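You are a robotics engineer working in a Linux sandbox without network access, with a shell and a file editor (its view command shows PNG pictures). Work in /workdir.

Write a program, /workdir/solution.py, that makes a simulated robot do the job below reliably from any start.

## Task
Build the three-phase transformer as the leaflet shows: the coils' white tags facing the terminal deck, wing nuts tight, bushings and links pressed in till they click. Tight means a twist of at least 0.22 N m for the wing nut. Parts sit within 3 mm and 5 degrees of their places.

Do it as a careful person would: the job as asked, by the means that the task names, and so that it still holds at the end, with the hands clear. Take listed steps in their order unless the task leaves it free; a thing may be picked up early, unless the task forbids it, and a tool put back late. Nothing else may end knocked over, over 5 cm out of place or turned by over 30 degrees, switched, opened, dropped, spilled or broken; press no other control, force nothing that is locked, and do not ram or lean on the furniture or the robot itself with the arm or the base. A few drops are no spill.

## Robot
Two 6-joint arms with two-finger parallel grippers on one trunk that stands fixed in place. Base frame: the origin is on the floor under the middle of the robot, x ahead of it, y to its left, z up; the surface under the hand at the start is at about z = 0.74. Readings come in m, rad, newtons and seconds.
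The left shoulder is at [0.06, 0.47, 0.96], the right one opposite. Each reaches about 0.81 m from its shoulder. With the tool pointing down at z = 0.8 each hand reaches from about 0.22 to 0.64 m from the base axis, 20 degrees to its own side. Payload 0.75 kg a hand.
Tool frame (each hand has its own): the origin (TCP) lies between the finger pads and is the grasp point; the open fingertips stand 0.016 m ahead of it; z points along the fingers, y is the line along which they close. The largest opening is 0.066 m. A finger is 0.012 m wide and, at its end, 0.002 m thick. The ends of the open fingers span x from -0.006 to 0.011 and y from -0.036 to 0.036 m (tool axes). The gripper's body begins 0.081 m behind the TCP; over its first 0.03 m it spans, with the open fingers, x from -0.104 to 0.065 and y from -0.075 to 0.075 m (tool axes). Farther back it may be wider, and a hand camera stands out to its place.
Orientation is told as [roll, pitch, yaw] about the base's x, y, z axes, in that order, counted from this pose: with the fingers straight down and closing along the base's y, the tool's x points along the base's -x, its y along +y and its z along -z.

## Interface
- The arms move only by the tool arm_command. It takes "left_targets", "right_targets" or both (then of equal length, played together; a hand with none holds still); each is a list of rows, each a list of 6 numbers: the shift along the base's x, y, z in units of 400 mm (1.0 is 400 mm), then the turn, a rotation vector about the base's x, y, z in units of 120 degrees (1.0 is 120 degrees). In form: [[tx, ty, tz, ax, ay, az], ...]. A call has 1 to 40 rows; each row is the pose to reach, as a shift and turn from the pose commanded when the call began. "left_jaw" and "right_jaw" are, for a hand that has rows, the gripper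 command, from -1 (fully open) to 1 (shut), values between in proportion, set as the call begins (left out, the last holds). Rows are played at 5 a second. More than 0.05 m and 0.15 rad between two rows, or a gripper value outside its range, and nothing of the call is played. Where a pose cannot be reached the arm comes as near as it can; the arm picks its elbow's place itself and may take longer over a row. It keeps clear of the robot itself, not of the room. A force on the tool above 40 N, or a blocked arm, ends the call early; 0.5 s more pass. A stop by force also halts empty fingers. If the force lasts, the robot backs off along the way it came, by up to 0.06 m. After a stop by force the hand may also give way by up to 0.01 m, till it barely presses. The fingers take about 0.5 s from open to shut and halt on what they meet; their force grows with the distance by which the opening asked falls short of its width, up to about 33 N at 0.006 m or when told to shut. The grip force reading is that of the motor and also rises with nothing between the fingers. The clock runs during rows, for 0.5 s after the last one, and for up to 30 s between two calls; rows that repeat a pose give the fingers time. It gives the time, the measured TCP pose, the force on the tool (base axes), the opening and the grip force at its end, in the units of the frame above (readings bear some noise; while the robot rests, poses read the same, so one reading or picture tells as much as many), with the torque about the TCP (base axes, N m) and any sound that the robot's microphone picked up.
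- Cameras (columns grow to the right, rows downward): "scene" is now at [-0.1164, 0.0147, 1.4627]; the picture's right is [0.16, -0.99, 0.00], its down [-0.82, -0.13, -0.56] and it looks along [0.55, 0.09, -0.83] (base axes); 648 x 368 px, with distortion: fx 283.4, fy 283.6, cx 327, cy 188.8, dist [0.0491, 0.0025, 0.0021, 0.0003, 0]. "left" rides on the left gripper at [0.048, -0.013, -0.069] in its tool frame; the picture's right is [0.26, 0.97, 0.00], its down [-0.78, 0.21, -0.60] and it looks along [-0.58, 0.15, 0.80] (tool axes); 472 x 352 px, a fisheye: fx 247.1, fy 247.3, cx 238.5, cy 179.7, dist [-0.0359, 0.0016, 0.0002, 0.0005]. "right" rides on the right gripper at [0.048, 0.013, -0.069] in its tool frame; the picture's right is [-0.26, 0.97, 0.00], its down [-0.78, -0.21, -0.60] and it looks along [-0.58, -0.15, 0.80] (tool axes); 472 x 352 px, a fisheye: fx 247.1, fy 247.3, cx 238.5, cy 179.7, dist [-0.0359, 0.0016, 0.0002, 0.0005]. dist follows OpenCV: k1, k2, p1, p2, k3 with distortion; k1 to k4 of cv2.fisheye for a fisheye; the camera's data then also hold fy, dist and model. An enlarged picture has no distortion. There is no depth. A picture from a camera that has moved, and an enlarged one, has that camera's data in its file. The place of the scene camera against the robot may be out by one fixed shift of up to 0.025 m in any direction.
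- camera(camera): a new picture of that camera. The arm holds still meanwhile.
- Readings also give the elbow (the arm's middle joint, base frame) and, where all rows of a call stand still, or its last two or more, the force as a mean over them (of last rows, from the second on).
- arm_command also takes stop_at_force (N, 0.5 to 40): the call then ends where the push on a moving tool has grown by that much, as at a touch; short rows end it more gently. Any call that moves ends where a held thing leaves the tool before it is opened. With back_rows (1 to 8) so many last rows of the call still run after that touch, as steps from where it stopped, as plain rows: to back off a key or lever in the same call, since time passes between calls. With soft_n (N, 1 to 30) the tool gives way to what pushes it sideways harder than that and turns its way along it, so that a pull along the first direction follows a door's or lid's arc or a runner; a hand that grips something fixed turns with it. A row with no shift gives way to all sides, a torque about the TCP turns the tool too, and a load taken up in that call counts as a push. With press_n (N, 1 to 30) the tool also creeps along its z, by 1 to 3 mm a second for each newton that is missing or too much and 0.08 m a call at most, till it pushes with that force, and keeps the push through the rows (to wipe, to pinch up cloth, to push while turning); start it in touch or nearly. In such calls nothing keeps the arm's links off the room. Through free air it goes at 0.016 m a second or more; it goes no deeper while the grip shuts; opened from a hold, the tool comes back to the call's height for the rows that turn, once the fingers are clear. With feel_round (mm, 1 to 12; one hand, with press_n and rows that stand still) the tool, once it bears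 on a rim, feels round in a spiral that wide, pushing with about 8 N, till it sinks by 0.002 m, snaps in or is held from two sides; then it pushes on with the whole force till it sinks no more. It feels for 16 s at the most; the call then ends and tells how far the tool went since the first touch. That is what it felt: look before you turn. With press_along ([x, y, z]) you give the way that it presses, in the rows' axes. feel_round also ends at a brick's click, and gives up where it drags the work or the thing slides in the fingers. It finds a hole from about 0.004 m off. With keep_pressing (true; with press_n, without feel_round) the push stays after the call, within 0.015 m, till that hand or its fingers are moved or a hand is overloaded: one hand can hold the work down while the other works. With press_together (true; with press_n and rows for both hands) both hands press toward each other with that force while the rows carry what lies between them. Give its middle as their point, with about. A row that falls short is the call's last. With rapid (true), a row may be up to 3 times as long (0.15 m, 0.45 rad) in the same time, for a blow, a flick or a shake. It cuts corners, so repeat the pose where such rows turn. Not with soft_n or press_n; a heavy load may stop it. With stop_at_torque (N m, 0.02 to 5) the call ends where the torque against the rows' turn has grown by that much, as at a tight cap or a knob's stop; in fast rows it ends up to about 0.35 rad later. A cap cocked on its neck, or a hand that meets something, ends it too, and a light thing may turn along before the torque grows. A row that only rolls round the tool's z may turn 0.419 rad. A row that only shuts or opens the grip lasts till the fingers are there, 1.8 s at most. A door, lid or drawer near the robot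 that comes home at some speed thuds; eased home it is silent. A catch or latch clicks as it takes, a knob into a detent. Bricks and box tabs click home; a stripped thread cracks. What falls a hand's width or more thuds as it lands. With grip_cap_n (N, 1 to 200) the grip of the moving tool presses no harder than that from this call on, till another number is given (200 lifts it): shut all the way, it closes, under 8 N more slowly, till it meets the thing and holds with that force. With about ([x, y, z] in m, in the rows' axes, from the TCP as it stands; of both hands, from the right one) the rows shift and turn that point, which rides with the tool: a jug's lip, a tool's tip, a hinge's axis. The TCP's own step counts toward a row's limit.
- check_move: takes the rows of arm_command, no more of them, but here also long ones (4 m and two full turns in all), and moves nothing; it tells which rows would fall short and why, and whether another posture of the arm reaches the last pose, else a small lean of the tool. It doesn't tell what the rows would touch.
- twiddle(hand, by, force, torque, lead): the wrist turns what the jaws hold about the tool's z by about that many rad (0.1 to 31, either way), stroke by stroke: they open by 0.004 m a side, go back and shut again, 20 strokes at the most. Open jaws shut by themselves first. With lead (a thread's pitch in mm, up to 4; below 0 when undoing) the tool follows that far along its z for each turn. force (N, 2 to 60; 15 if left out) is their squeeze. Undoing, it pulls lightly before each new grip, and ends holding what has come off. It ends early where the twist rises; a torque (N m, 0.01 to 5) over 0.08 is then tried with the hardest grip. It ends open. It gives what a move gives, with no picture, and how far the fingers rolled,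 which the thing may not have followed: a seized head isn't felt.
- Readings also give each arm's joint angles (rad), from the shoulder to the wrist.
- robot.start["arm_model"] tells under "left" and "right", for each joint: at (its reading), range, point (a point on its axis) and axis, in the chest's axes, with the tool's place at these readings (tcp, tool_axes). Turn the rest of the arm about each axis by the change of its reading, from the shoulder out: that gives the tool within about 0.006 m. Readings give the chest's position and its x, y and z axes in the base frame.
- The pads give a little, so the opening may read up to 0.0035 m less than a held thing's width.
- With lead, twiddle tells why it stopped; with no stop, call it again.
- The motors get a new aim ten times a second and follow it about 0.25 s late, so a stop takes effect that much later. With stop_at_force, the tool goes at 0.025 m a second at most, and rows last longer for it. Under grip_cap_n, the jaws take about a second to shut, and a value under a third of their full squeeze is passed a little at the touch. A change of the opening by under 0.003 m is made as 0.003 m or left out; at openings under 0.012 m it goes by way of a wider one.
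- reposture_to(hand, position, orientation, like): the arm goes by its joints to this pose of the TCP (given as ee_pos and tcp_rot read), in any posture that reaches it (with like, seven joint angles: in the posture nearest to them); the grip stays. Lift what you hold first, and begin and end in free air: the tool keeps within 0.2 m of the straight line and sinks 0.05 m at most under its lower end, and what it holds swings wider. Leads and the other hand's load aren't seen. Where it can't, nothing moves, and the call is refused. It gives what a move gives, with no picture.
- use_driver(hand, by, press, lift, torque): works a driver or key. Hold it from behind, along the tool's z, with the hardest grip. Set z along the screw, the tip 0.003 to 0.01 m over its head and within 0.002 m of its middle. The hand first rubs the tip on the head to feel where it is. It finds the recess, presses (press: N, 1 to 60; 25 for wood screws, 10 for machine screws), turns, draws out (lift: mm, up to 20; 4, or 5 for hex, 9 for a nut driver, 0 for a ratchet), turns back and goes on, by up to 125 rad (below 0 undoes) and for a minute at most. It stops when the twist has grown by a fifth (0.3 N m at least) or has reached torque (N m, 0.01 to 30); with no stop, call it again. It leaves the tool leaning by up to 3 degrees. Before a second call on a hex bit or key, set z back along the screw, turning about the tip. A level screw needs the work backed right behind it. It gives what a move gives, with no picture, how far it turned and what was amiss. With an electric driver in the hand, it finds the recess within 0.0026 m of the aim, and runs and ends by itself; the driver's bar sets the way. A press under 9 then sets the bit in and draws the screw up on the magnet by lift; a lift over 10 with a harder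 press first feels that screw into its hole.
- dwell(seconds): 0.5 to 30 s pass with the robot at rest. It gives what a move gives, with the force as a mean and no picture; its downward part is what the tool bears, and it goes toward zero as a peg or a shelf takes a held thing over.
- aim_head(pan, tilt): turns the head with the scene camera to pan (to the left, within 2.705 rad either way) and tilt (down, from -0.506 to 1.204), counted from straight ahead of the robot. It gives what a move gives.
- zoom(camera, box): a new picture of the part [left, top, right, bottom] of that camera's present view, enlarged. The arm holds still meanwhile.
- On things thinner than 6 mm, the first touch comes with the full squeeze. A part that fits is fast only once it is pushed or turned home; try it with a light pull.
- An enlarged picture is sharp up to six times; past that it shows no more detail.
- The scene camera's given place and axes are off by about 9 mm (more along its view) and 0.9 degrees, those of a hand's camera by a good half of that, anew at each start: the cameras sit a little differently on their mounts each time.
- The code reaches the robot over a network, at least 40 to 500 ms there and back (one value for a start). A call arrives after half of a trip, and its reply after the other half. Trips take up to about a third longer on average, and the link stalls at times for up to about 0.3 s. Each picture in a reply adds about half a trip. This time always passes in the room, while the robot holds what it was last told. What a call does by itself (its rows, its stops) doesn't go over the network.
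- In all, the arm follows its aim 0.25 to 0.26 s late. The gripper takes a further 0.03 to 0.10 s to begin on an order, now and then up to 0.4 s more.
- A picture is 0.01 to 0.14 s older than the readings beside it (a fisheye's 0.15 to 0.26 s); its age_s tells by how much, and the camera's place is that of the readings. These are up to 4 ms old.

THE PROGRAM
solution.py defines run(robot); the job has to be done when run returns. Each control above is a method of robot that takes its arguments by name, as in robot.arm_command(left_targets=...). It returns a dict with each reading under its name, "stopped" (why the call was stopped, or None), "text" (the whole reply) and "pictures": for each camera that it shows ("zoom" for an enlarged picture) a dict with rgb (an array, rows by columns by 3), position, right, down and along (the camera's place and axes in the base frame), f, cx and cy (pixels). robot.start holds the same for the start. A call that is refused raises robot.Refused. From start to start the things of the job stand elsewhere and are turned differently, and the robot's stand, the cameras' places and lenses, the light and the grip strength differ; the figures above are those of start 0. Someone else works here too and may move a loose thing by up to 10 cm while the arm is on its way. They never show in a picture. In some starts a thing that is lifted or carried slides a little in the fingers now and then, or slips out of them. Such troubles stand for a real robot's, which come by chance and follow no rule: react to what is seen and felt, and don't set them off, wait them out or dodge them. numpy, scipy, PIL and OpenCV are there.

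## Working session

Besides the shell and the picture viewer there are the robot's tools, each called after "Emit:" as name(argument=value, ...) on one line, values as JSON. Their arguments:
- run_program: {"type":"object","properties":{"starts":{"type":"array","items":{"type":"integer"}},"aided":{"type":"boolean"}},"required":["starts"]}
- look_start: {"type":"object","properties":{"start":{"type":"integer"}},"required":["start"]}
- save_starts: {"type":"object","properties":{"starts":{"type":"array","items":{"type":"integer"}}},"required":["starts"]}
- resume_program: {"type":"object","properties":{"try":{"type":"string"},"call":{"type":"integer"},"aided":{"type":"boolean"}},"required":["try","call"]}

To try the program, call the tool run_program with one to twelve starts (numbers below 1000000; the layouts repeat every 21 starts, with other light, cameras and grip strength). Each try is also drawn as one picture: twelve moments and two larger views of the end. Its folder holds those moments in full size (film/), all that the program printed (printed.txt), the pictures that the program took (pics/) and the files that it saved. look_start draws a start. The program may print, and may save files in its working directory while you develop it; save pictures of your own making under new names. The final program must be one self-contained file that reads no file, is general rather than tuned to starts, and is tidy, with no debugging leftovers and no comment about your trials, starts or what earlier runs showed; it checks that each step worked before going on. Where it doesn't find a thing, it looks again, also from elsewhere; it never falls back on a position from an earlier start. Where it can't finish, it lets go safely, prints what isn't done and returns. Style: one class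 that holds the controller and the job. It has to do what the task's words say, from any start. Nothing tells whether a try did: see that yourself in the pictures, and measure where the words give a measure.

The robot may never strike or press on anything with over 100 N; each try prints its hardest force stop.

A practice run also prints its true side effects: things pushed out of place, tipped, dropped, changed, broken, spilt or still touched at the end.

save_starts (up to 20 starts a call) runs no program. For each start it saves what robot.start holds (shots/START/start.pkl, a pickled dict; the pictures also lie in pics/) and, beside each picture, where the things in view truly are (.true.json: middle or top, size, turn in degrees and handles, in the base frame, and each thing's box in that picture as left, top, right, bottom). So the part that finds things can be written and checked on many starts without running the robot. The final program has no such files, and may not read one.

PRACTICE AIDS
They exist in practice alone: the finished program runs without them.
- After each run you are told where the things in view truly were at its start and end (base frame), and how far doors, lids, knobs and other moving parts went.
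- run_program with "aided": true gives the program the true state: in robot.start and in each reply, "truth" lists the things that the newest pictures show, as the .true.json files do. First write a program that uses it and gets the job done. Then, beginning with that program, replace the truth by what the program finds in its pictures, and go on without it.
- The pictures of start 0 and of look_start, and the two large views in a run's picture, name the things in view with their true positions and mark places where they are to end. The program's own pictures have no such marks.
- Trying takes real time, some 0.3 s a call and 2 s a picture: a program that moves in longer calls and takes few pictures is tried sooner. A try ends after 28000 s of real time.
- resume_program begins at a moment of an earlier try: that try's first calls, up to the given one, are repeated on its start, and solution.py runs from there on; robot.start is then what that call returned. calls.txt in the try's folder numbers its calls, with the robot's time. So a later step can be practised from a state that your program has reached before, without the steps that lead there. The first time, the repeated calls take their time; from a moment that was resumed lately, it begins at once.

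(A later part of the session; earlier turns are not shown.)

```bash
cd /workdir && cat src/grips.py src/consts.py src/job.py
```

```text
# ---------------------------------------------------------------- grips and seats

WIDEST = 0.066
HAND_CAMERA = np.array([0.048, 0.0, -0.069])


def pinches(width, point, depth, yaws=(0,), cost=0.0):
    """Tool poses in a part's frame that close on it across the yaw, with the pads that deep over the point (mm)."""
    pad = pose(np.array([-2.5, 0, -depth]) * MM)
    return [(pose(np.array(point) * MM, aimed(yaw, tilt)) @ pad, width * MM, cost)
            for yaw in yaws for tilt in np.radians(np.arange(-175, 180, 10))]


RAKE_GRIPS = [grip for grip in pinches(23.4, (0, 0, 5), 11, cost=3.0) if 0.7 < grip[0][2, 2] < 0.85]
GULLET = np.array(list(product((-0.01, 0.0, 0.01), (-0.008, 0.0, 0.008), np.arange(-0.08, 0.0, 0.008))))
RAKE_HOLDS, RAKE_TIP = [inverse(tool) for tool, _, _ in RAKE_GRIPS[1:]], 0.053 * Z


@cache
def grips_of(kind):
    """The ways to hold a part that keep the rest of the gripper off it."""
    quarter, all_round = (np.pi / 2,), np.arange(24) * np.pi / 12
    found = {"ring": lambda: pinches(56, (0, 0, 9), 11),
             "inner": lambda: pinches(39, (0, 0, 54), 10) + pinches(39, (0, 0, 32), 9, cost=0.3),
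             "yoke": lambda: pinches(24, (0, 0, 13), 9),
             "nut": lambda: pinches(36, (0, 0, 15), 12, quarter),
             "bushing": lambda: pinches(25.6, (0, 0, 27), 11) + RAKE_GRIPS,
             "link": lambda: pinches(36, (0, 0, 16), 13, quarter)}.get(
        kind, lambda: pinches(58, (0, 0, 47), 11, all_round))()
    usable = []
    for tool, width, cost in found:
        points, margins = gripper_skin("right", int(min(width / MM + 8, 66)))
        if clearance(apply(tool, points), margins, [(SHAPES[kind], pose())]) > 0:
            overhead = max(1 - np.linalg.norm(apply(tool, HAND_CAMERA)[:2]) / 0.04, 0)
            usable.append((tool, width, cost + overhead * (kind in ("nut", "bushing", "link"))))
    tools, widths, costs = map(np.array, zip(*usable))
    return SimpleNamespace(tools=tools, widths=widths, costs=costs)


@cache
def hooks_of(kind):
    """Tool poses in a hollow part's frame that put both fingertips, or the upper one, down its bore."""
    found, top = [], SHAPES[kind].corners[:, 2].max()
    hands = [(0, 8, 0), (np.pi, 8, 0)] + [(side * np.pi / 2, opening, side * (opening / 2 + 1))
                                          for side in (1, -1) for opening in (32, 40, 50)]
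    for tilt, (roll, opening, tip), ahead in product(np.radians(np.arange(0, 70, 5)), hands, (-10, -5, 0, 7, 14)):
        points, margins = gripper_skin("right", opening)
        for depth in (14, 10, 7, 4):
            tool = (pose((ahead * MM, 0, top - depth * MM), aimed(0, tilt) @ spin(2, roll))
                    @ pose(np.array([-2.5, -tip, -16]) * MM))
            if clearance(apply(tool, points), margins, [(SHAPES[kind], pose())]) > 0.0002:
                found.append((tool, opening * MM, 0.15 * (14 - depth)))
                break
    tools, widths, costs = map(np.array, zip(*found))
    return SimpleNamespace(tools=tools, widths=widths, costs=costs)


@cache
def skin_of(kind, spacing=0.008):
    return skin(SHAPES[kind].solids, spacing)


def rough_pinches(tools, part, span):
    """Centre these tool poses on what lies within span of them; returns them, the widths and how unsure each hold is."""
    middle, points = middle_of(part), apply(part.where, skin_of(part.kind, 0.0015 + 0.025 * SHAPES[part.kind].reach))
    points = points[np.linalg.norm((points - middle)[:, :2], axis=1) < 0.045]
    local = (points - tools[:, None, :3, 3]).astype(np.float32) @ tools[:, :3, :3].astype(np.float32)
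    back = 0.016 - local[..., 2]
    inside = np.minimum(back, 0.005 + 0.3 * back - np.abs(local[..., 0] - 0.0025))
    inside[(back > 0.036) | (np.abs(local[..., 1]) > span)] = -1
    reaches, slopes, touches = [], [], []
    for side in (1, -1):
        rim, pad, core = (np.where(inside > margin, side * local[..., 1] - 0.095 * back, -1)
                          for margin in (-0.0015, 0.0, 0.003))
        near = pad > pad.max(1, keepdims=True) - 0.0007
        reaches.append(pad.max(1))
        slopes.append((rim.max(1) - core.max(1)) / 0.0045)
        touches.append((local * near[..., None]).sum(1) / near.sum(1, keepdims=True))
    widths, slope = reaches[0] + reaches[1], np.maximum(*slopes)
    skew = np.linalg.norm((touches[0] - touches[1])[:, ::2], axis=1) / np.maximum(widths, 0.005)
    held = (tools @ pose((touches[0] + touches[1]) / 2))[:, :3, 3]
    lever = np.linalg.norm((held - middle)[:, :2], axis=1) * WEIGHTS.get(part.kind, 0.5)
    widest = min(0.028 if part.kind == "bushing" else 0.0595, 1.5 * span)
    sound = (widths > 0.005) & (widths < widest) & (slope < 0.7) & (skew < 1.1) & (lever < 0.06)
    return (tools @ pose(np.outer(reaches[0] - reaches[1], Y) / 2), widths,
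            np.where(sound, 2 * sum(slopes) + 2 * skew + 25 * lever, np.inf))


def seat(kind, x, y, z, entry, yaw=None, releases=((0, 0),)):
    """A part's place on the base and the height of what it is threaded over (mm).

    It may be let go in any of the listed ways: so many mm short of its place and leaning by so many degrees.
    """
    where = pose(np.array([x, y, z]) * MM, spin(2, yaw or 0.0))
    ways = [SimpleNamespace(where=nudged(where, np.radians([0, 0, 0, 0, -lean, 0]), apply(where, 0.003 * Z)),
                            gap=gap * MM, lean=lean, cost=0.06 * gap + 0.4 * lean + 3 * (lean > 0)) for gap, lean in releases]
    mouth = z + 64 if kind in COILS else LIMB_TOP if kind in ("ring", "inner") else entry
    return SimpleNamespace(kind=kind, where=where, rise=(entry - z) * MM, mouth=(mouth - z) * MM, releases=ways,
                           copies=np.array(ROUND) if yaw is None else KIT[kind].copies,
                           fast=kind not in ("nut", "bushing", "link"))


def seats_in_order():
    limbs = [(0, LIMB_TOP), (PITCH, STUD_TOP), (-PITCH, STUD_TOP)]
    slides = [(gap, 0) for gap in (0, 15, 30, 45, 60)]
    return ([seat("ring", 0, y, LIMB_FOOT, top, None, slides) for y, top in limbs]
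            + [seat("inner", 0, y, LIMB_FOOT + 11, top, None, slides[:4]) for y, top in limbs]
            + [seat(kind, 0, y, LIMB_FOOT + 11, top, np.pi, slides[:4]) for kind, (y, top) in zip(COILS, limbs)]
            + [seat("yoke", 0, 0, LIMB_TOP, STUD_TOP, np.pi / 2, [(0, 0), (19, 5), (22, 10), (24, 15), (25, 20)])]
            + [seat("nut", 0, y, LIMB_TOP + 21, STUD_TOP) for y in (PITCH, -PITCH)]
            + [seat("bushing", PIN_X, y, DECK, PIN_TOP) for y in (0, PITCH, -PITCH)]
            + [seat("link", SOCKET_X, y, SOCKET_TOP, SOCKET_TOP + 8.3, np.pi / 2) for y in (34, -34)])

ROW_UNITS = np.array([0.4] * 3 + [np.radians(120)] * 3)
WEIGHTS = {"yoke": 6.3, "inner": 2.0, "green": 2.7, "yellow": 2.7, "red": 2.7}
SHOULDER_STRENGTH, LIFTABLE = 12.2, 0.75
TIGHT = 0.45
STAND_OFF, LIFT, HOVER = 0.045, 0.035, 0.012
PARKED = {hand: solve_arm(hand, pose((0.22, -side * 0.55, 1.12), DOWN)) for hand, side in SIDE.items()}
RELAY_COST = 2.5
SNUG = -0.0035
ASIDES = (0.0, 0.012, -0.012, 0.024, -0.024)
SLIDE_GRID = np.arange(-32, 33) * 0.01
CUBE = np.array(list(product((-1, 1), repeat=3)))
COILS = ("green", "yellow", "red")
WALLS = {"ring": 0.0208, "inner": 0.0165, **dict.fromkeys(COILS, 0.0248)}
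TURNED = COILS + ("ring", "inner", "bushing")
HALF_TURN = [pose(), pose(rotation=spin(2, np.pi))]
UPENDED = pose(0.056 * Z, spin(0, np.pi))
ROUND = [pose(rotation=spin(2, angle)) for angle in np.arange(24) * np.pi / 12]


def kind_of(count, paint, ups, copies):
    """How many the kit holds, the paint to seek, the ways it can lie (its own direction that is up), its symmetry."""
    return SimpleNamespace(count=count, paint=PAINTS.index(paint), ups=ups, copies=np.array(copies))


KIT = {**{paint: kind_of(1, paint, [Z, Y, -Z], [pose()]) for paint in COILS},
       "inner": kind_of(3, "copper", [Z, Y], ROUND), "ring": kind_of(3, "tan", [Z], ROUND),
       "rest": kind_of(1, "tan", [Z], HALF_TURN), "link": kind_of(2, "blue", [Y, X, -Z], HALF_TURN),
       "bushing": kind_of(3, "white", [Y, Z], ROUND), "nut": kind_of(2, "brass", [Y, Z], HALF_TURN),
       "yoke": kind_of(1, "grey", [Z, Y], HALF_TURN)}
LOOSE_KINDS = [kind for kind in KIT if kind != "rest"]


def burden(arm, kind, tools):
    """What it costs to lift this kind of part with the tool at these poses; from 1 on the shoulder may be too weak."""
    moments = strain(solve_arm(arm.hand, tools), WEIGHTS.get(kind, 0.0))
    return np.maximum(moments - arm.strength + 1.2, 0) * (kind in WEIGHTS)


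def require(condition, trouble):
    if not condition:
        raise RuntimeError(trouble)
    # ------------------------------------------------------------ the job

    def inspect(self, place, part=None):
        """Look at a seat from the head and note the part that is on it; True if that part is well in its place."""
        kind, body, home = place.kind, SHAPES[place.kind], self.base @ place.where
        for arm in self.arms:
            self.park(arm)
        view = self.scene_view(apply(home, body.middle) + (body.reach + 0.02) * CUBE + place.rise / 2 * Z)
        others, prior = self.blockers(part), belief((0.8, 0.8, 4), (3, 3, 15))
        starts = [pose(height * Z, spin(2, yaw)) for height in np.arange(0, place.rise + 0.003, 0.005)
                  for yaw in (np.arange(6) * np.pi / 6 if kind == "nut" else [0])]
        fits = [fit_part([view], kind, home @ start, home @ start, prior, others, (8, 6, 4, 3, 3)) for start in starts]
        found = max(fits, key=lambda fit: fit.score - 0.05 * ((fit.where - home)[2, 3] > 0.003))
        self.forget(part)
        if found.score < 0.45:
            return False
        error = offset(found.where, home, apply(home, body.middle))
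        well = (np.linalg.norm(error[:3] * [1, 1, 0.6]) < 0.0025 and (kind == "nut" or found.where[2, 2] > np.cos(0.07))
                and (len(place.copies) > 2 or abs(error[5]) < np.radians(3.8)) and (kind not in COILS or found.tag > 0.3))
        self.parts.append(SimpleNamespace(kind=kind, where=found.where, perch=place,
                                          seat=place if well and place.fast else None))
        return well and place.fast

    def carry_out(self, move, place=None):
        """Make a planned move, with the other arm out of the way; True if it ends on the seat."""
        self.make_room(move.arm)
        if move.stroke is not None:
            (self.rake_out if move.way == "rake" else self.slide_along)(move)
            return False
        if not self.pick(move):
            return False
        if move.release is None:
            self.set_down(move)
            return False
        try:
            {"nut": self.start_nut, "bushing": self.press_in, "link": self.press_in}.get(place.kind, self.slip_on)(move, place)
        finally:
            part = move.part
            if move.arm.held and np.linalg.norm((self.tool(move.arm) @ move.arm.grip - move.end)[:2, 3]) < 0.02:
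                part.where, part.perch = self.tool(move.arm) @ move.arm.grip, place
                self.hoist(move.arm, self.lift_for(part))
                part.perch = None
        part.perch = place
        if place.kind == "nut":
            self.run_down(part, place)
        return True

    def free_hands(self):
        """Put down what the hands hold and draw them back."""
        for arm in self.arms:
            for attempt in (self.put_away, self.put_away, self.lower):
                with suppress(*self.troubles):
                    if arm.held:
                        attempt(arm)
            if not self.parked(arm) and self.base is not None:
                self.open_from(arm, self.tool(arm), arm.opening, None)
                self.back_off(arm)

    def recover(self, place):
        """After a step has failed: empty the hands, and look again where everything is."""
        self.free_hands()
        if place and (self.perched(place) or self.missing(place.kind)):
            self.inspect(place, *self.perched(place))
        self.survey()
        self.search(LOOSE_KINDS)

    def fill(self, place):
        """Bring a part to this seat and make it fast there, trying again in other ways if need be."""
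        for _ in range(30):
            if any(part.seat is place for part in self.parts):
                return
            move = None
            try:
                if not self.loose(place.kind):
                    self.survey()
                    self.search([place.kind])
                if place.kind == "nut" and any(map(self.threaded, self.perched(place))):
                    self.run_down(*self.perched(place), place)
                else:
                    move = self.next_move(place)
                    require(move, "no part is within reach")
                    if not self.carry_out(move, place):
                        continue
                require(self.inspect(place, *self.perched(place)), "the part does not sit right")
            except self.troubles as trouble:
                print(f"{place.kind}: {trouble}")
                if move and move.grip is not None:
                    self.doubts[move.part.kind][move.grip] += 1.0
                self.recover(place)
        require(any(part.seat is place for part in self.parts), f"a {place.kind} could not be fitted")

    def review(self, kinds):
        """Look again at the fitted parts of these kinds, and put right any that was disturbed."""
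        for part in [part for part in self.parts if part.seat and part.kind in kinds]:
            if not self.inspect(part.seat, part):
                self.fill(part.seat)

    def clear_base(self):
        """Move the parts to roomier places that would be hard to take once the build has grown."""
        for _ in range(20):
            self.level_parts()
            hemmed = [part for part in self.loose() if part.kind != "rest" and self.hemmed_in(part)]
            hemmed += 3 * [part for part in hemmed if self.behind_base(part)]
            move = next(filter(None, map(self.plan_shift, hemmed)), None)
            if move is None:
                return
            try:
                self.carry_out(move)
            except self.troubles as trouble:
                print(f"{move.part.kind}: {trouble}")
                self.recover(None)

    def build(self):
        try:
            require(self.calibrate(), "the base was not found")
            self.survey()
            self.search(LOOSE_KINDS)
            self.clear_base()
            for place in self.seats:
                if place.kind == "yoke":
                    self.review(COILS)
                self.fill(place)
            self.review(COILS + ("bushing", "link"))
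        except self.troubles as trouble:
            print(f"Stopped: {trouble}")
            self.free_hands()
        for arm in self.arms:
            self.park(arm)
        left = [place.kind for place in self.open_seats()]
        print(f"Not done: {', '.join(left)}" if left else "The transformer is built.")
```

```bash
cd /workdir && cat src/handling.py src/survey.py
```

```text
    # ------------------------------------------------------------ picking up

    def sight_part(self, arm, part, radius):
        """Fit a loose part to a picture from the hand."""
        body, others, where = SHAPES[part.kind], self.blockers(part), part.where
        view = self.hand_view(arm, (apply(where, body.corners)[:, None] + (radius + 0.004) * CUBE).reshape(-1, 3))
        shifts = list(pose(spin(2, np.arange(6) * np.pi / 3) @ X * 0.4 * radius)) + [pose()]
        level = [(refine([view], body, start, lie, belief((8, 8, 0.3), (0.1, 0.1, 15)), others, (24, 16, 12, 8, 6)), lie)
                 for lie in rocked(part.kind, where, (-0.2, 0.0, 0.2))
                 for start in [slide(view, body, lie, radius, others)[0]] + [shift @ lie for shift in shifts]]
        reaches = (6, 4, 3, 3) if part.kind == "yoke" else (12, 8, 6, 4, 3)
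        return max((fit_part([view], part.kind, fit.where, lie, belief((8, 8, 2), (2, 2, 15)), others, reaches)
                    for fit, lie in sorted(level, key=lambda entry: -entry[0].score)[:3]), key=lambda fit: fit.score)

    def sight_load(self, arm):
        """Find how the held part sits in the fingers; False if the pictures don't show it there."""
        kind, body = arm.held.kind, SHAPES[arm.held.kind]
        frame = apply(self.tool(arm) @ arm.grip, body.middle + (body.corners - body.middle) * 1.3)
        views = [self.hand_view(arm, frame)] + ([self.scene_view(frame)] if kind == "yoke" else [])
        tool, others = self.tool(arm), self.blockers(arm.held)
        expected, reaches = tool @ arm.grip, (20, 14, 10, 7, 5, 4, 3)

        def fits_from(starts, pitch):
            prior = belief((4, 1, 4), (2, pitch, 2), tool[:3, :3])
            return [fit_part(views, kind, start, expected, prior, others, reaches) for start in starts]

        def merit(fit):
            return fit.score - 0.6 * abs(turn_of(inverse(expected) @ fit.where) @ arm.grip[1, :3]) * (fit.score < 0.8)

        starts = [expected] + [slide(view, body, expected, 0.008, others)[0] for view in views]
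        fits = fits_from(starts, 10) + fits_from(starts, 0.1)
        if max(map(merit, fits)) < 0.55:
            swung = [nudged(expected, np.r_[0, 0, 0, angle * tool[:3, 1]], apply(tool, 0.008 * Z))
                     for angle in (-0.5, -0.25, 0.25, 0.5)]
            fits += fits_from([slide(views[0], body, where, 0.008, others)[0] for where in swung], 10)
        best = max(fits, key=lambda fit: fit.score)
        found = best if best.where[:3, 2] @ expected[:3, 2] < 0 else max(fits, key=merit)
        unmoved = np.abs(apply(found.where - expected, body.corners)).max() < 0.002
        if found.where[:3, 2] @ expected[:3, 2] < 0 or found.score < (0.3 if unmoved else 0.4):
            return False
        arm.grip = inverse(tool) @ found.where
        return True

    def open_from(self, arm, tool, width, part):
        """Open the fingers wider than the width, by as much as the things round this tool pose leave room for."""
        spare = self.room(arm, solve_arm(arm.hand, tool), min(width + 0.008, WIDEST), self.things(part), 0.008)[0]
        self.set_jaws(arm, min(width + 0.008 + max(spare, 0), WIDEST))

    def hoist(self, arm, height):
        """Raise the tool by that much."""
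        top = self.tool(arm)[2, 3] + height
        for _ in range(3):
            if self.tool(arm)[2, 3] < top - 0.006:
                self.glide(arm, pose((top - self.tool(arm)[2, 3]) * Z) @ self.tool(arm), 0.008)
        require(self.tool(arm)[2, 3] > top - 0.012, "the hand did not rise")

    def approach(self, move):
        """Bring the fingers to the part by sight; returns the tool's goal, or None if the plan does not fit how it lies."""
        arm, part, planned = move.arm, move.part, move.part.where
        middle = middle_of(part)
        require(self.travel(arm, solve_arm(arm.hand, move.take @ pose(-STAND_OFF * Z))), "no way to the part")
        for radius, back in ((0.015, 0.02), (0.004, 0.0)):
            found = self.sight_part(arm, part, radius)
            if found.score < (0.4 if back else 0.15):
                self.phantoms.append(part)
                self.look_round(arm, part)
                return None
            part.where = found.where if found.score > 0.4 else part.where
            change = offset(part.where, planned, middle)
            if move.grip is None and part.kind in TURNED and abs(planned[2, 2]) > 0.9:
                change[5] = 0.0
            if (np.abs(change) > (0.007, 0.007, 0.007, 0.3, 0.3, 0.15)).any():
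                return None
            goal = nudged(move.take, change * [1, 1, 1, 0, 0, 1], middle)
            require(self.glide(arm, goal @ pose(-back * Z), 0.008), "the hand was stopped on its way in")
        return goal

    def look_round(self, arm, part):
        """Seek a part that does not lie as was thought in a wider picture from the hand."""
        self.forget(part)
        self.gather([self.hand_view(arm, middle_of(part) + CUBE * (0.09, 0.09, 0.03))])
        require(not self.missing(part.kind), "the part is not where it was thought to be")

    def find_again(self, arm, part, expected, radius):
        """Note where a part lies that the hand has just left."""
        part.where = expected
        found = self.sight_part(arm, part, radius)
        part.where = found.where
        if found.score < 0.4:
            self.look_round(arm, part)

    def slide_along(self, move):
        """Slide a part over the table, leading by as much as the soft arm lags."""
        arm, part, weight = move.arm, move.part, WEIGHTS.get(move.part.kind, 0.0)
        force = (10 + 0.8 * weight) * (move.way == "press")
        if move.way == "tow":
            self.open_from(arm, move.take, move.width, part)
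        else:
            self.set_jaws(arm, move.width)
        goal = self.approach(move)
        if goal is None:
            return
        if move.way != "tow":
            goal = pose(-0.002 * Z) @ goal
        self.glide(arm, goal, touching=True)
        if move.way == "tow":
            self.set_jaws(arm, 0.0)
        aim, lead, drag = np.zeros(3), np.zeros(3), 0.2 * (force + weight) * unit(move.stroke)
        for step in [*np.linspace(0, move.stroke, int(np.linalg.norm(move.stroke) / 0.009) + 2), move.stroke]:
            path, aim = solve_arm(arm.hand, pose(np.linspace(aim, step + lead, 4)[1:]) @ goal), step + lead
            pull = drag @ jacobian(arm.hand, path[0])[:3] / STIFFNESS * step.any()
            stopped = self.follow(arm, list(path + pull), press=force, touching=True, rest=0)
            lag = step + (goal - self.tool(arm))[:3, 3]
            lead += 0.7 * lag * [1, 1, 0]
            if stopped or not -0.011 < lag[2] < 0.007 or np.linalg.norm(lead) > 0.06:
                break
        for share in (1.0, 0.0):
            self.follow(arm, [self.joints(arm)], press=share * force + 0.01, touching=True)
        moved = pose((self.tool(arm) - goal)[:3, 3] * [1, 1, 0])
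        if move.way == "tow":
            self.set_jaws(arm, move.width + 0.01)
        self.hoist(arm, 0.025 + max(-self.height(arm, goal), 0))
        self.back_off(arm)
        self.find_again(arm, part, moved @ part.where, 0.025)

    def pick(self, move):
        """Take and lift a part as planned; False if it lies otherwise than the plan thought."""
        arm, part, planned = move.arm, move.part, move.part.where
        middle = SHAPES[part.kind].middle
        self.open_from(arm, move.take, move.width + 2 * abs(move.aside), part)
        goal = self.approach(move)
        if goal is None:
            return False
        if np.linalg.norm((goal - self.tool(arm))[:3, 3]) > 0.003:
            self.glide(arm, goal, touching=True)
        grip, wanted = inverse(self.tool(arm)) @ part.where, inverse(move.take @ pose(-move.aside * Y)) @ planned
        grip[1, 3] += (apply(wanted, middle) - apply(grip, middle))[1]
        self.set_jaws(arm, 0.0)
        slack = 0.005 if move.grip is None else 0.0
        require(max(move.width - 0.0045 - slack, 0.002) < arm.opening < move.width + 0.003 + slack, "the grip is not sound")
        if part.kind == "yoke" and (arm.opening < 0.022) == (abs(part.where[2, 2]) > 0.7):
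            part.where = resting("yoke", Y if arm.opening < 0.022 else Z, middle_of(part), heading_of(part.where))
            raise RuntimeError("by its width it lies on another face than was thought")
        arm.held, arm.grip, arm.hold = part, grip, arm.opening
        if not self.threaded(part):
            self.hoist(arm, self.lift_for(part))
        part.perch = None
        require(self.sight_load(arm) or move.release is None, "the part does not sit right in the fingers")
        return True

    # ------------------------------------------------------------ setting down

    @staticmethod
    def tool_for(arm, where, tool, copies):
        """The tool pose near the given one that brings the held part to this pose, or to one that looks the same."""
        twist = (inverse(where) @ tool @ arm.grip)[:2, :2]
        yaw, step = np.arctan2(twist[1, 0] - twist[0, 1], np.trace(twist)), 2 * np.pi / len(copies)
        yaw = yaw if len(copies) > 2 else np.round(yaw / step) * step
        return where @ pose(rotation=spin(2, yaw)) @ inverse(arm.grip)

    def let_go(self, arm):
        """Open the fingers and draw back along them."""
        part, tool = arm.held, self.tool(arm)
        part.where, arm.held = tool @ arm.grip, None
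        self.open_from(arm, tool, arm.opening + 0.002, part)
        self.back_off(arm)

    def back_off(self, arm):
        return any(self.glide(arm, self.tool(arm) @ pose(-share * STAND_OFF * Z), 0.008) for share in (1, 0.6))

    def set_down(self, move):
        """Put the held part on the table where the plan wants it."""
        arm, part = move.arm, move.part
        goal = self.tool_for(arm, move.end, move.put, KIT[part.kind].copies)
        if np.isinf(self.crowding(arm, self.things(part), pose(0.003 * Z) @ goal, move.width)):
            goal = move.put
        hover, now = solve_arm(arm.hand, pose(LIFT * Z) @ goal), self.joints(arm)
        if hover[1] < now[1] and self.overtaxed(arm, now, 0.3):
            hover = shoulder_held(arm.hand, hover, now[1])
        require(self.travel(arm, hover), "no way to the free place")
        self.sight_load(arm)
        lowest = apply(goal @ arm.grip, SHAPES[part.kind].corners)[:, 2].min() - TABLE
        goal = pose(-min(lowest, self.room(arm, solve_arm(arm.hand, goal), arm.opening, [], 0.001)[1] + 0.001) * Z) @ goal
        self.glide(arm, pose(0.006 * Z) @ goal)
        self.glide(arm, pose(-0.001 * Z) @ goal, 0.003, touching=True)
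        strayed = (self.tool(arm) - goal)[:3, 3] * [1, 1, 0]
        self.let_go(arm)
        end = move.end
        if part.kind == "yoke" and 0.4 < abs(end[2, 2]) < 0.9:
            end = resting("yoke", Z, apply(end, SHAPES["yoke"].middle), heading_of(end))
        self.find_again(arm, part, pose(strayed) @ end, 0.015)

    def put_away(self, arm):
        """Get rid of what the hand holds by putting it on a free place, upright or the way it hangs."""
        part = arm.held
        part.where = self.tool(arm) @ arm.grip
        move = SimpleNamespace(part=part, arm=arm, take=self.tool(arm), width=arm.opening, aside=0.0)
        ups = [spin(2, yaw) @ up for up in KIT[part.kind].ups for yaw in np.arange(24) * np.pi / 12
               if yaw == 0 or part.kind in TURNED or np.isclose(yaw, np.pi)]
        ups.sort(key=lambda up: -up @ part.where[2, :3])
        lies = [resting(part.kind, up, Z, 0.0) for up in ups[:3]]
        require(any(self.choose_spot(move, lie) for lie in lies + [part.where]), "no room to put the part down")
        self.set_down(move)

    def lower(self, arm):
        """Bring what the hand holds straight down on whatever lies under it, and let it go there."""
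        tool, things, load = self.tool(arm), self.things(), apply(arm.grip, skin_of(arm.held.kind))
        path = []
        for depth in np.arange(0, 0.4, 0.004):
            path.append(solve_arm(arm.hand, pose(-depth * Z) @ tool))
            if min(self.room(arm, path[-1], arm.opening, things, 0.001, load)) < -0.002:
                break
        self.follow(arm, path, touching=True)
        self.let_go(arm)
    # ------------------------------------------------------------ surveying the table

    def find_base(self):
        """Look for the base from the head, in several directions if need be."""
        for pan in (0.0, 0.25, -0.25):
            self.call("aim_head", pan=pan, tilt=0.9)
            self.lenses = dict(self.lenses, scene=self.call("camera", camera="scene")["pictures"]["scene"])
            view = self.scene_view(np.array(list(product((0.36, 0.8), pan + np.array([-0.38, 0.38]), (TABLE, 0.85)))))
            eye, fits = view.where[:3, 3], []
            tries = [slide(view, BASE, pose((x, pan + y, TABLE)), 0.035)
                     for x, y in product(np.arange(0.44, 0.75, 0.06), np.arange(-0.27, 0.28, 0.06))]
            for where, _ in sorted(tries, key=lambda entry: -entry[1])[:5]:
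                where = pose(eye + (where[:3, 3] - eye) * (TABLE - eye[2]) / (where[2, 3] - eye[2]))
                fits.append(refine([view], BASE, where, where, belief((30, 30, 1), (0.5, 0.5, 15)), (), (6, 5, 4, 3, 3)))
            best = max(fits, key=lambda fit: fit.support)
            if best.score > 0.55 and best.support > 150:
                self.base = pose((*best.where[:2, 3], TABLE), spin(2, turn_of(best.where)[2]))
                return True
        return False

    def calibrate(self):
        """Learn where the base stands and how far the arms' and the cameras' readings are out."""
        if not (all(self.park(arm) for arm in self.arms) and self.find_base()):
            return False
        self.fixtures = [PLATFORM, (LEAFLET, self.base), (CLUTTER, pose())]
        for arm in self.arms:
            if not any(self.calibrate_lens(arm, opening) > least for opening, least in ((0.04, 0.8), (0.026, 0.8), (0.04, 0.6))):
                return False
        for arm in self.arms:
            if not (any(self.calibrate_arm(arm) for _ in range(3)) and self.park(arm)):
                return False
        self.fixtures = [PLATFORM, (LEAFLET, self.base)]
        view, where = self.scene_view(apply(self.base, BASE.corners * 1.4)), self.base
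        for radius in (0.05, 0.012):
            where = slide(view, BASE, where, radius)[0]
        found = refine([view], BASE, where, where, belief(20, 0.9), (), (10, 8, 6, 4, 3, 3))
        self.scene_fix = self.base @ inverse(found.where)
        return found.score > 0.5

    def loose(self, kind=None):
        held = [arm.held for arm in self.arms]
        return [p for p in self.parts if p.seat is None and kind in (None, p.kind) and not any(p is h for h in held)]

    def perched(self, place):
        return [part for part in self.loose() if part.perch is place]

    def missing(self, kind):
        return KIT[kind].count - sum(part.kind == kind for part in self.parts)

    def forget(self, part):
        self.parts = [p for p in self.parts if p is not part]

    def gather(self, views):
        """Add the parts that these views show and that are not known yet."""
        for usual, kind in product((True, False), KIT):
            if self.missing(kind):
                others = self.blockers() + [(*fixture, 0.0) for fixture in self.fixtures if fixture[0] is not CLUTTER]
                false = [part for part in self.phantoms if part.kind == kind]
                for fit in seek(views, kind, self.missing(kind) + len(false), self.top, others,
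                                KIT[kind].ups[:1] if usual else KIT[kind].ups):
                    disproved = sum(np.linalg.norm(middle_of(fit) - middle_of(part)) < 0.012
                                    and abs(fit.where[:3, 2] @ part.where[:3, 2]) > 0.9 for part in false)
                    if self.missing(kind) and disproved < 2 and fit.merit > 0.6 * usual:
                        self.parts.append(SimpleNamespace(kind=kind, where=fit.where, perch=None, seat=None))

    def survey(self):
        """Look over the whole table from the head and bring the list of loose parts up to date."""
        for arm in self.arms:
            self.park(arm)
        views = [self.scene_view(np.array(list(product(xs, (y - 0.22, y + 0.22), (TABLE, TABLE + 0.06)))))
                 for xs in ((0.18, 0.52), (0.46, 0.82)) for y in (-0.51, -0.17, 0.17, 0.51)]
        if self.top is None:
            self.top = table_top(views)
        for part in self.perched(None):
            body, others, middle = SHAPES[part.kind], self.blockers(part), middle_of(part)
            view = max(views, key=lambda v: (v.size / 2 - np.abs(project(v, middle)[0] - v.size / 2)).min())
            found = refine([view], body, part.where, part.where, belief(3, 3), others, (6, 4, 3, 3))
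            if found.score < 0.45 and found.count > 0.4 * len(outline(view, body, part.where).index):
                self.forget(part)
        self.gather(views)

    def look_down(self, arm, point, halves):
        """Add the parts that the hand's camera shows in a box round the point, seen steeply and past what is in the way."""
        probes = point + np.array(list(product((-0.4, 0, 0.4), np.linspace(-0.6, 0.6, 7), [0]))) * halves

        def merit(q):
            tool = chain(arm.hand, q)[0]
            eye, covers = (tool @ arm.lens)[:3, 3], [(BASE, self.base), (fingers_shape(round(arm.opening / MM)), tool)]
            covers += [(SHAPES[arm.held.kind], tool @ arm.grip)] if arm.held else []
            return unit(eye - point)[2] - np.any([hidden(eye, probes, *cover, 0.002) for cover in covers], 0).mean()

        postures = self.outlooks(arm, point, (-0.6, 0.7), 0.6 if arm.held else 0.35)
        if len(postures) and self.travel(arm, max(postures, key=merit), 0.025):
            self.gather([self.hand_view(arm, point + CUBE * halves)])

    def search(self, kinds):
        """Look from the hands, behind the base first, till no part of these kinds is missing."""
        points = [apply(self.base, (0.075, y, 0)) for y in (-0.07, 0.07)]
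        points += [np.array([x, y, TABLE]) for y in (-0.17, -0.44, 0.17, 0.44) for x in (0.62, 0.36)]
        known, self.fixtures = self.fixtures, self.fixtures + [(CLUTTER, pose())]
        for point in points:
            if not any(map(self.missing, kinds)):
                break
            arm, other = sorted(self.arms, key=lambda arm: SIDE[arm.hand] * point[1])
            self.park(other)
            self.set_jaws(arm, WIDEST)
            self.look_down(arm, point, (0.14, 0.15, 0))
        self.fixtures = known
```

```bash
cd /workdir && cat src/finding.py && cat src/models.py
```

```text
# ---------------------------------------------------------------- finding things on the table

CELL = 0.002
MAP_X, MAP_Y = np.arange(0.16, 0.9, CELL), np.arange(-0.76, 0.76, CELL)


def resting(kind, up, place, yaw):
    """The pose of a part that lies on the table with its direction up on top and its middle over the place."""
    body = SHAPES[kind]
    tipped = spin(0, np.arccos(up[2])) if abs(up[2]) > 0.99 else turn(unit(np.cross(up, Z)) * np.arccos(up[2]))
    rotation = spin(2, yaw) @ tipped
    return pose((*(place[:2] - (rotation @ body.middle)[:2]), TABLE - (body.corners @ up).min()), rotation)


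def heading_of(where):
    return np.arctan2(where[1, 0], where[0, 0])


def grounded(kind, where):
    """This pose of a part, raised or lowered till it touches the table."""
    return pose((TABLE - apply(where, SHAPES[kind].corners)[:, 2].min()) * Z) @ where


def settled(kind, where):
    """The pose in which a part rests on the table, if the fitted one is near to that."""
    up = where[:3, np.argmax(np.abs(where[2, :3]))]
    lean = np.cross(up * np.sign(up[2]), Z)
    if kind in WEIGHTS and np.linalg.norm(lean) < 0.08:
        where = nudged(where, np.r_[0, 0, 0, lean], apply(where, SHAPES[kind].middle))
    where = rocked(kind, where, [0.0])[0]
    return grounded(kind, where) if (where - grounded(kind, where))[2, 3] < 0.004 else where


def rocked(kind, where, angles):
    """The poses of a wing nut that lies on its side, rocked by these angles from level; any other pose stays as it is."""
    if kind != "nut" or abs(where[2, 1]) < 0.8:
        return [where]
    return [where @ pose(rotation=spin(2, angle - np.arctan(where[2, 0] / where[2, 1]))) for angle in angles]


def cells_of(points):
    """The cells of the table's map under these points."""
    cells = ((points[..., :2] - (MAP_X[0], MAP_Y[0])) / CELL).round()
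    return np.clip(cells, 0, (len(MAP_X) - 1, len(MAP_Y) - 1)).astype(np.int32)


def middle_of(part):
    return apply(part.where, SHAPES[part.kind].middle)


def covered(view, others):
    """A mask of what these things cover in the view."""
    mask = np.zeros(view.rgb.shape[:2], np.float32)
    for body, where, _ in others:
        for solid in body.solids:
            pixels, depth = project(view, apply(where, solid))
            if depth.min() > 0.01:
                cv2.fillConvexPoly(mask, cv2.convexHull(pixels.round().astype(np.int32)), 1.0)
    return cv2.dilate(mask, np.ones((5, 5)))


def table_map(views, height, others):
    """The views' colours, seen from above at that height over the table, and which view shows each cell (or -1)."""
    cells = np.stack(np.meshgrid(MAP_X, MAP_Y, [TABLE + height], indexing="ij"), -1)[:, :, 0]
    colours, source, best = np.zeros(cells.shape, np.float32), np.full(cells.shape[:2], -1), np.zeros(cells.shape[:2])
    for i, view in enumerate(views):
        pixels, depth = project(view, cells)
        inside = np.minimum(pixels, view.size - 1 - pixels).min(-1) * depth / view.f * (depth > 0.03)
        better = (inside > best) & (sample(covered(view, others), pixels) == 0)
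        colours[better], source[better] = sample(smoothed(view, 0.7), pixels)[better], i
        best[better] = inside[better]
    return colours, source


def bare_table(colours, source):
    return likeness(tint(colours), PAINTS.index("table")) * (source >= 0)


def table_top(views):
    """A mask of the map's cells that belong to the table."""
    bare = cv2.blur(bare_table(*table_map(views, 0.0, ())), (5, 5)) > 0.4
    shares = bare[:, np.abs(MAP_Y) < 0.45].mean(1), bare[(MAP_X > 0.25) & (MAP_X < 0.45)].mean(0)
    wide = [np.convolve(share > least, np.ones(9), "same") > 4 for share, least in zip(shares, (0.15, 0.6))]
    return np.outer(*[(np.cumsum(cells) > 0) & (np.cumsum(cells[::-1])[::-1] > 0) for cells in wide]).astype(np.uint8)


def blots(views, kind, top, others):
    """Places on the table's top where the views show much of the kind's paint, each with the view that shows it."""
    body, paint = SHAPES[kind], KIT[kind].paint
    colours, source = table_map(views, np.ptp(body.corners @ KIT[kind].ups[0]) * 0.6, others)
    alike, bare, light = likeness(tint(colours), paint) * (source >= 0) * top, bare_table(colours, source), colours.max(-1)
    shade = light / (cv2.blur(bare * light, (61, 61)) / (cv2.blur(bare, (61, 61)) + 1e-4) + 1e-4)
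    alike *= {"white": np.clip((shade - 0.8) * 3, 0, 1), "grey": np.clip((1.1 - shade) * 5, 0, 1)}.get(PAINTS[paint], 1)
    spread = np.sort(np.ptp(body.corners, axis=0))[1] / CELL
    near, wide = (cv2.GaussianBlur(alike, (0, 0), share * spread) for share in (0.35, 1.2))
    strength = near - 0.7 * wide
    rows, columns = np.nonzero((strength >= cv2.dilate(strength, np.ones((15, 15)))) & (strength > 0.04))
    source = cv2.dilate(source.astype(np.int16), np.ones((21, 21))) * (source < 0) + source * (source >= 0)
    return [(np.array([MAP_X[rows[i]], MAP_Y[columns[i]]]), views[source[rows[i], columns[i]]])
            for i in np.argsort(-strength[rows, columns])]


def tag_turn(view, body, where, others):
    """The turn about a coil's axis that brings its tag onto the view's white, how clearly, and the rim's share in sight."""
    turns = pose(rotation=spin(2, np.arange(180) * np.pi / 90))
    profile = np.array([(r, 0, 56.3) for r in (24, 25.5, 27)] + [(29.4, 0, z) for z in (53, 50, 47, 40, 18, 14, 8, 4)]) * MM
    points, normals = (np.einsum("aij,pj->api", (where @ turns)[:, :3, :3], rows).reshape(-1, 3)
                       for rows in (profile, np.array([Z] * 3 + [X] * 8)))
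    points += where[:3, 3]
    pixels, facing = project(view, points)[0], (unit(view.where[:3, 3] - points) * normals).sum(1)
    seen = ((pixels > 1) & (pixels < view.size - 2)).all(1) & (facing > np.where(normals @ where[:3, 2] > 0.5, 0.25, 0.45))
    for blocker, place, grow in [(body, where, -0.0012)] + list(others):
        seen &= ~hidden(view.where[:3, 3], points, blocker, place, grow)
    colours = sample(smoothed(view, 0.7), pixels.reshape(180, -1, 2))
    white = likeness(tint(colours), PAINTS.index("white")) * np.clip((colours.min(-1) - 0.15) * 6, 0, 1)
    seen = seen.reshape(180, -1) * 1.0

    def around(values, half):
        return sum(np.roll(values, shift, 0) for shift in range(-half, half + 1))

    on, count = around(white * seen, 7), around(seen, 7)
    beside, rest = around(white * seen, 16) - on, around(seen, 16) - count
    stripe = (on - count * beside / np.maximum(rest, 1)) * (rest > 3)
    gain = stripe @ np.where(profile[:, 2] > 0.01, 1, -1) / np.sqrt(15 * count.sum(1) + 200)
    return turns[np.argmax(gain)], gain.max(), seen[:, :3].mean()


def fit_part(views, kind, start, expected, prior, others, reaches):
    """Fit a part to the views; a turned part is not let spin, except that a coil follows its tag, also upside down."""
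    body, axis, tag = SHAPES[kind], np.r_[0, 0, 0, expected[:3, 2]], 0.0
    fit = refine(views, body, start, expected, prior + np.outer(axis, axis) * 1e5 * (kind in TURNED), others, reaches)
    if kind in COILS:
        spun, tag, rim = tag_turn(views[0], body, fit.where, others)
        other_spun, other_tag, _ = tag_turn(views[0], body, fit.where @ UPENDED, others)
        upended = other_tag > tag + 0.3 or rim > 0.95 and tag < 0.05
        spun, tag = (UPENDED @ other_spun, other_tag) if upended else (spun, tag)
        if upended or tag > 0.3:
            other = refine(views, body, fit.where @ spun, expected @ spun, prior + np.outer(axis, axis) * 1e3, others,
                           reaches[-4:])
            fit = other if other.score > fit.score - 0.04 else fit
    fit.kind, fit.tag = kind, tag
    return fit


def match(view, kind, place, ups, others, radius):
    """The best fit to the view of a part of this kind that lies within radius of the place."""
    body, eye, tries = SHAPES[kind], view.where[:3, 3], []
    for up in ups:
        copies = 1 if abs(up[2]) < 0.99 else 24 if kind in TURNED else 2
        for yaw in np.arange(0, 2 * np.pi / copies - 0.01, np.pi / 12 if body.reach < 0.055 else np.pi / 24):
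            where = resting(kind, up, place, yaw)
            slid, strength = slide(view, body, where, radius, others)
            ray, middle = apply(slid, body.middle) - eye, apply(where, body.middle)
            tries.append((strength, pose(eye + ray * (middle - eye)[2] / ray[2] - middle) @ where))
    fits = []
    for _, where in sorted(tries, key=lambda entry: -entry[0])[:4]:
        fit = fit_part([view], kind, where, where, belief((15, 15, 3), (2, 2, 20)), others, (7, 5, 4, 3, 3))
        whole = len(outline(view, body, fit.where).index)
        fit.merit = fit.support / (0.7 * fit.count + 0.3 * whole + 5)
        fits.append(fit)
    return max(fits, key=lambda fit: fit.merit)


def overlap(kind, where, things):
    """How deep a part at this pose would lie within these things."""
    points = apply(where, SHAPES[kind].corners * 0.9 + SHAPES[kind].middle * 0.1)
    return -clearance(points, np.zeros(len(points)), things, 0.001)


def seek(views, kind, count, top, others, ups):
    """Up to count parts of this kind that the views show on the table's top, beside the other things."""
    fits, found, radius = [], [], max(0.012, 0.5 * SHAPES[kind].reach)
    for rank, (place, view) in enumerate(blots(views, kind, top, others)[:count + 12]):
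        if rank > count + 2 and sum(fit.merit > 0.65 for fit in found) == count:
            break
        fits.append(match(view, kind, place, ups, others, radius))
        for closer in (radius, 0.012) if radius > 0.02 else ():
            if fits[-1].merit > 0.25:
                fits.append(match(view, kind, middle_of(fits[-1]), ups, others, closer))
        found = []
        for fit in sorted(fits, key=lambda fit: -fit.merit):
            taken = list(others) + [(SHAPES[kind], part.where) for part in found]
            apart = all(np.linalg.norm(middle_of(fit) - middle_of(part)) > 0.015 for part in found)
            if (fit.merit > 0.42 and len(found) < count and apart and top[tuple(cells_of(middle_of(fit)))]
                    and overlap(kind, fit.where, taken) < 0.004):
                found.append(fit)
    return found
# ---------------------------------------------------------------- the kit and the gripper

TABLE = 0.74
PITCH = 68.0
LIMB_FOOT, LIMB_TOP, STUD_TOP = 34.0, 112.0, 142.5
DECK, PIN_X, PIN_TOP, SOCKET_X, SOCKET_TOP = 22.0, -64.2, 35.2, -98.2, 31.5


def base_shape():
    pieces = [box((-119, 35), (-119, 119), (0, 12.4), "grey", seen=False),
              box((-114.8, -44.4), (-97.5, 97.5), (12.4, DECK), "brown", step=4),
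              box((-12.7, 12.7), (-82, 82), (12, LIMB_FOOT - 1), "grey", seen=False)]
    for s in (-1, 1):
        pieces += [box(sorted((s * 12.5, s * 21.4)), (-97.7, 97.7), (12.4, LIMB_FOOT), "maroon", step=4),
                   rod(3, (LIMB_TOP, STUD_TOP), "steel", (0, s * PITCH), 0.8, 2)]
        pieces += [box((x - 6, x + 6), (s * 109 - 6, s * 109 + 6), (12, 16.5), "grey", seen=False) for x in (25, -109)]
        pieces += [rod(10.85, (DECK, SOCKET_TOP), "blue", (SOCKET_X, s * y), 1.5, 2.5) for y in (22, 46.1)]
    for y, paint in ((PITCH, "yellow"), (0, "green"), (-PITCH, "red")):
        pieces += [rod(12.75, (LIMB_FOOT - 1, LIMB_TOP), "grey", (0, y), 1.5),
                   rod(2.5, (DECK, PIN_TOP), "brass", (PIN_X, y), 1.2, 2),
                   box((-104.9, -90.8), (y - 8, y + 8), (DECK, DECK + 0.3), paint, step=2.5)]
    return shape(*pieces)


def tube(bore, radius, height, paint, lead, bands=()):
    wall = [(radius - 0.7, 0), (radius, 0.7), (radius, height - 0.7), (radius - 0.7, height)]
    stripes = [(radius, z, p) for low, high in bands for z, p in ((low, "copper"), (high, paint))]
    mouth = [(bore, lead), (bore + lead, 0)]
    before, after = mouth + wall[:2], wall[2:] + [(bore + lead, height), (bore, height - lead)] + mouth
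    return lathe([(r, z, paint) for r, z in before] + stripes + [(r, z, paint) for r, z in after],
                 solids=[(bore, wall)], step=2.5)


def outer_coil(paint):
    return shape(tube(20.5, 29, 56, paint, 2, [(4, 13.8), (42.2, 52)]),
                 box((22.4, 30.1), (-7.1, 7.1), (11.8, 56.4), "white", step=1.2))


def nut_shape():
    boss = [(7.2, 0), (8, 0.8), (8, 11.4), (7.2, 12.2)]
    wing = [(5, 1.6), (14, 5), (18, 11), (18, 19), (15, 22), (10, 21), (5, 9.9)]
    return shape(lathe([(r, z, "brass") for r, z in [(0, 0)] + boss + [(0, 12.2)]], solids=[(0, boss)], step=1.2),
                 *[hull([(s * x, y, z) for x, z in wing for y in (-2, 2)], "brass", step=1.2) for s in (-1, 1)])


def bushing_shape():
    foot = [(10.7, 0), (11.7, 1), (11.7, 13), (10.7, 14)]
    sheds = [[(8, z - 2), (12.8, z - 0.3), (12.8, z + 0.3), (8, z + 3)] for z in (16, 25.7, 35.6)]
    profile = [(r, z, "brass") for r, z in [(0, 0)] + foot[:3]]
    profile += [(r, z, "white") for r, z in foot[3:] + sum(sheds, [])[1:] + [(8, 42.8)]]
    profile += [(r, z, "brass") for r, z in [(5.9, 42.8), (5.9, 46.9), (2.9, 46.9), (2.9, 53), (0, 53)]]
    stretches = [foot, [(8, 14), (8, 42.8)], [(5.9, 42.8), (5.9, 46.9)], [(2.9, 46.9), (2.9, 53)]] + sheds
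    return shape(lathe(profile, solids=[(0, s) for s in stretches], step=1.5))


def link_shape():
    pin = [(1.1, -8.0), (1.9, -6.4), (1.9, 0)]
    return shape(box((-18, 18), (-7.1, 7.1), (0, 26.2), "blue", 1.0, step=2),
                 *[lathe([(r, z, "brass") for r, z in [(0, -8.3)] + pin], (x, 0), 0.8, [(0, pin)]) for x in (-12, 12)])


def yoke_shape():
    return shape(box((-81, 81), (-12, 12), (0, 21), "grey", sharp=True),
                 *[box((x - 6.5, x + 6.5), (-6.5, 6.5), (20.9, 21.1), "white", step=2) for x in (-PITCH, PITCH)])


def rest_shape():
    return shape(box((-52, 52), (-23, 23), (0, 4.5), "tan"),
                 *[box((x - 9, x + 9), (-14, 14), (4.5, 22), "tan", step=6) for x in (-27, 27)])


def finger_pieces(opening):
    tip = [(-2.5, 0, 16), (7.5, 0, 16), (-2.5, 1.67, 16), (7.5, 1.67, 16)]
    waist = [(-15.2, 3.44, -20), (17.5, 3.44, -20), (-15.2, 18, -20), (14.4, 18, -20)]
    root = [(x, y, z) for x, z in ((-26, -50), (24, -40), (-26, -81), (22, -81)) for y in (7, 31)]
    pieces = []
    for s in (-1, 1):
        end, rest = (np.array(c) * [1, s, 1] + [0, s * opening / MM / 2, 0] for c in (tip + waist, waist + root))
        pieces += [hull(end, "dark", step=1.5), hull(rest, "dark", seen=False)]
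        pieces[-2].edges = pieces[-2].edges[pieces[-2].edges[:, 2] > -0.019]
    return pieces


def palm_pieces(hand):
    side = SIDE[hand]
    blocks = [((-20, 26), (-75, 75), (-111, -81)), ((-22, 26), (-18, 18), (-150, -111)),
              ((-104, -58), (-22, 22), (-128, -84)), ((-60, -20), (-14, 14), (-140, -108)),
              ((26, 50), (side * 8 - 7, side * 8 + 7), (-98, -80)), ((45, 65), (side * 15 - 9, side * 15 + 9), (-90, -70)),
              ((-24, 24), (-30, 30), (-220, -150))]
    return [box(*b, "dark", seen=False) for b in blocks]


@cache
def fingers_shape(millimetres):
    return shape(*finger_pieces(millimetres * MM))


@cache
def gripper_skin(hand, millimetres):
    """Points on the gripper at that opening, and the room that each should keep from other things."""
    pieces = finger_pieces(millimetres * MM)
    groups = [(pieces[::2], 0.003, 0.001), (pieces[1::2], 0.007, 0.003), (palm_pieces(hand), 0.011, 0.005)]
    points = [skin([s for p in group for s in p.solids], spacing) for group, spacing, _ in groups]
    return np.vstack(points), np.concatenate([np.full(len(p), g[2]) for p, g in zip(points, groups)])


BASE = base_shape()
SHAPES = {"ring": shape(tube(13.55, 28, 11, "tan", 0.9)),
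          "inner": shape(tube(13.4, 19.5, 64, "white", 2.3, [(4.5, 59.5)])),
          "yellow": outer_coil("yellow"), "green": outer_coil("green"), "red": outer_coil("red"),
          "yoke": yoke_shape(), "nut": nut_shape(), "bushing": bushing_shape(), "link": link_shape(),
          "rest": rest_shape()}
PLATFORM = (shape(box((-300, 170), (-700, 700), (700, 840), "dark", seen=False)), pose())
LEAFLET = shape(hull([(x, y, z) for x, z in ((125, 0), (255, 280), (320, 280), (320, 0)) for y in (-220, 220)], "white",
                     seen=False))
CLUTTER = shape(box((150, 800), (-700, 700), (700, 810), "dark", seen=False))
```

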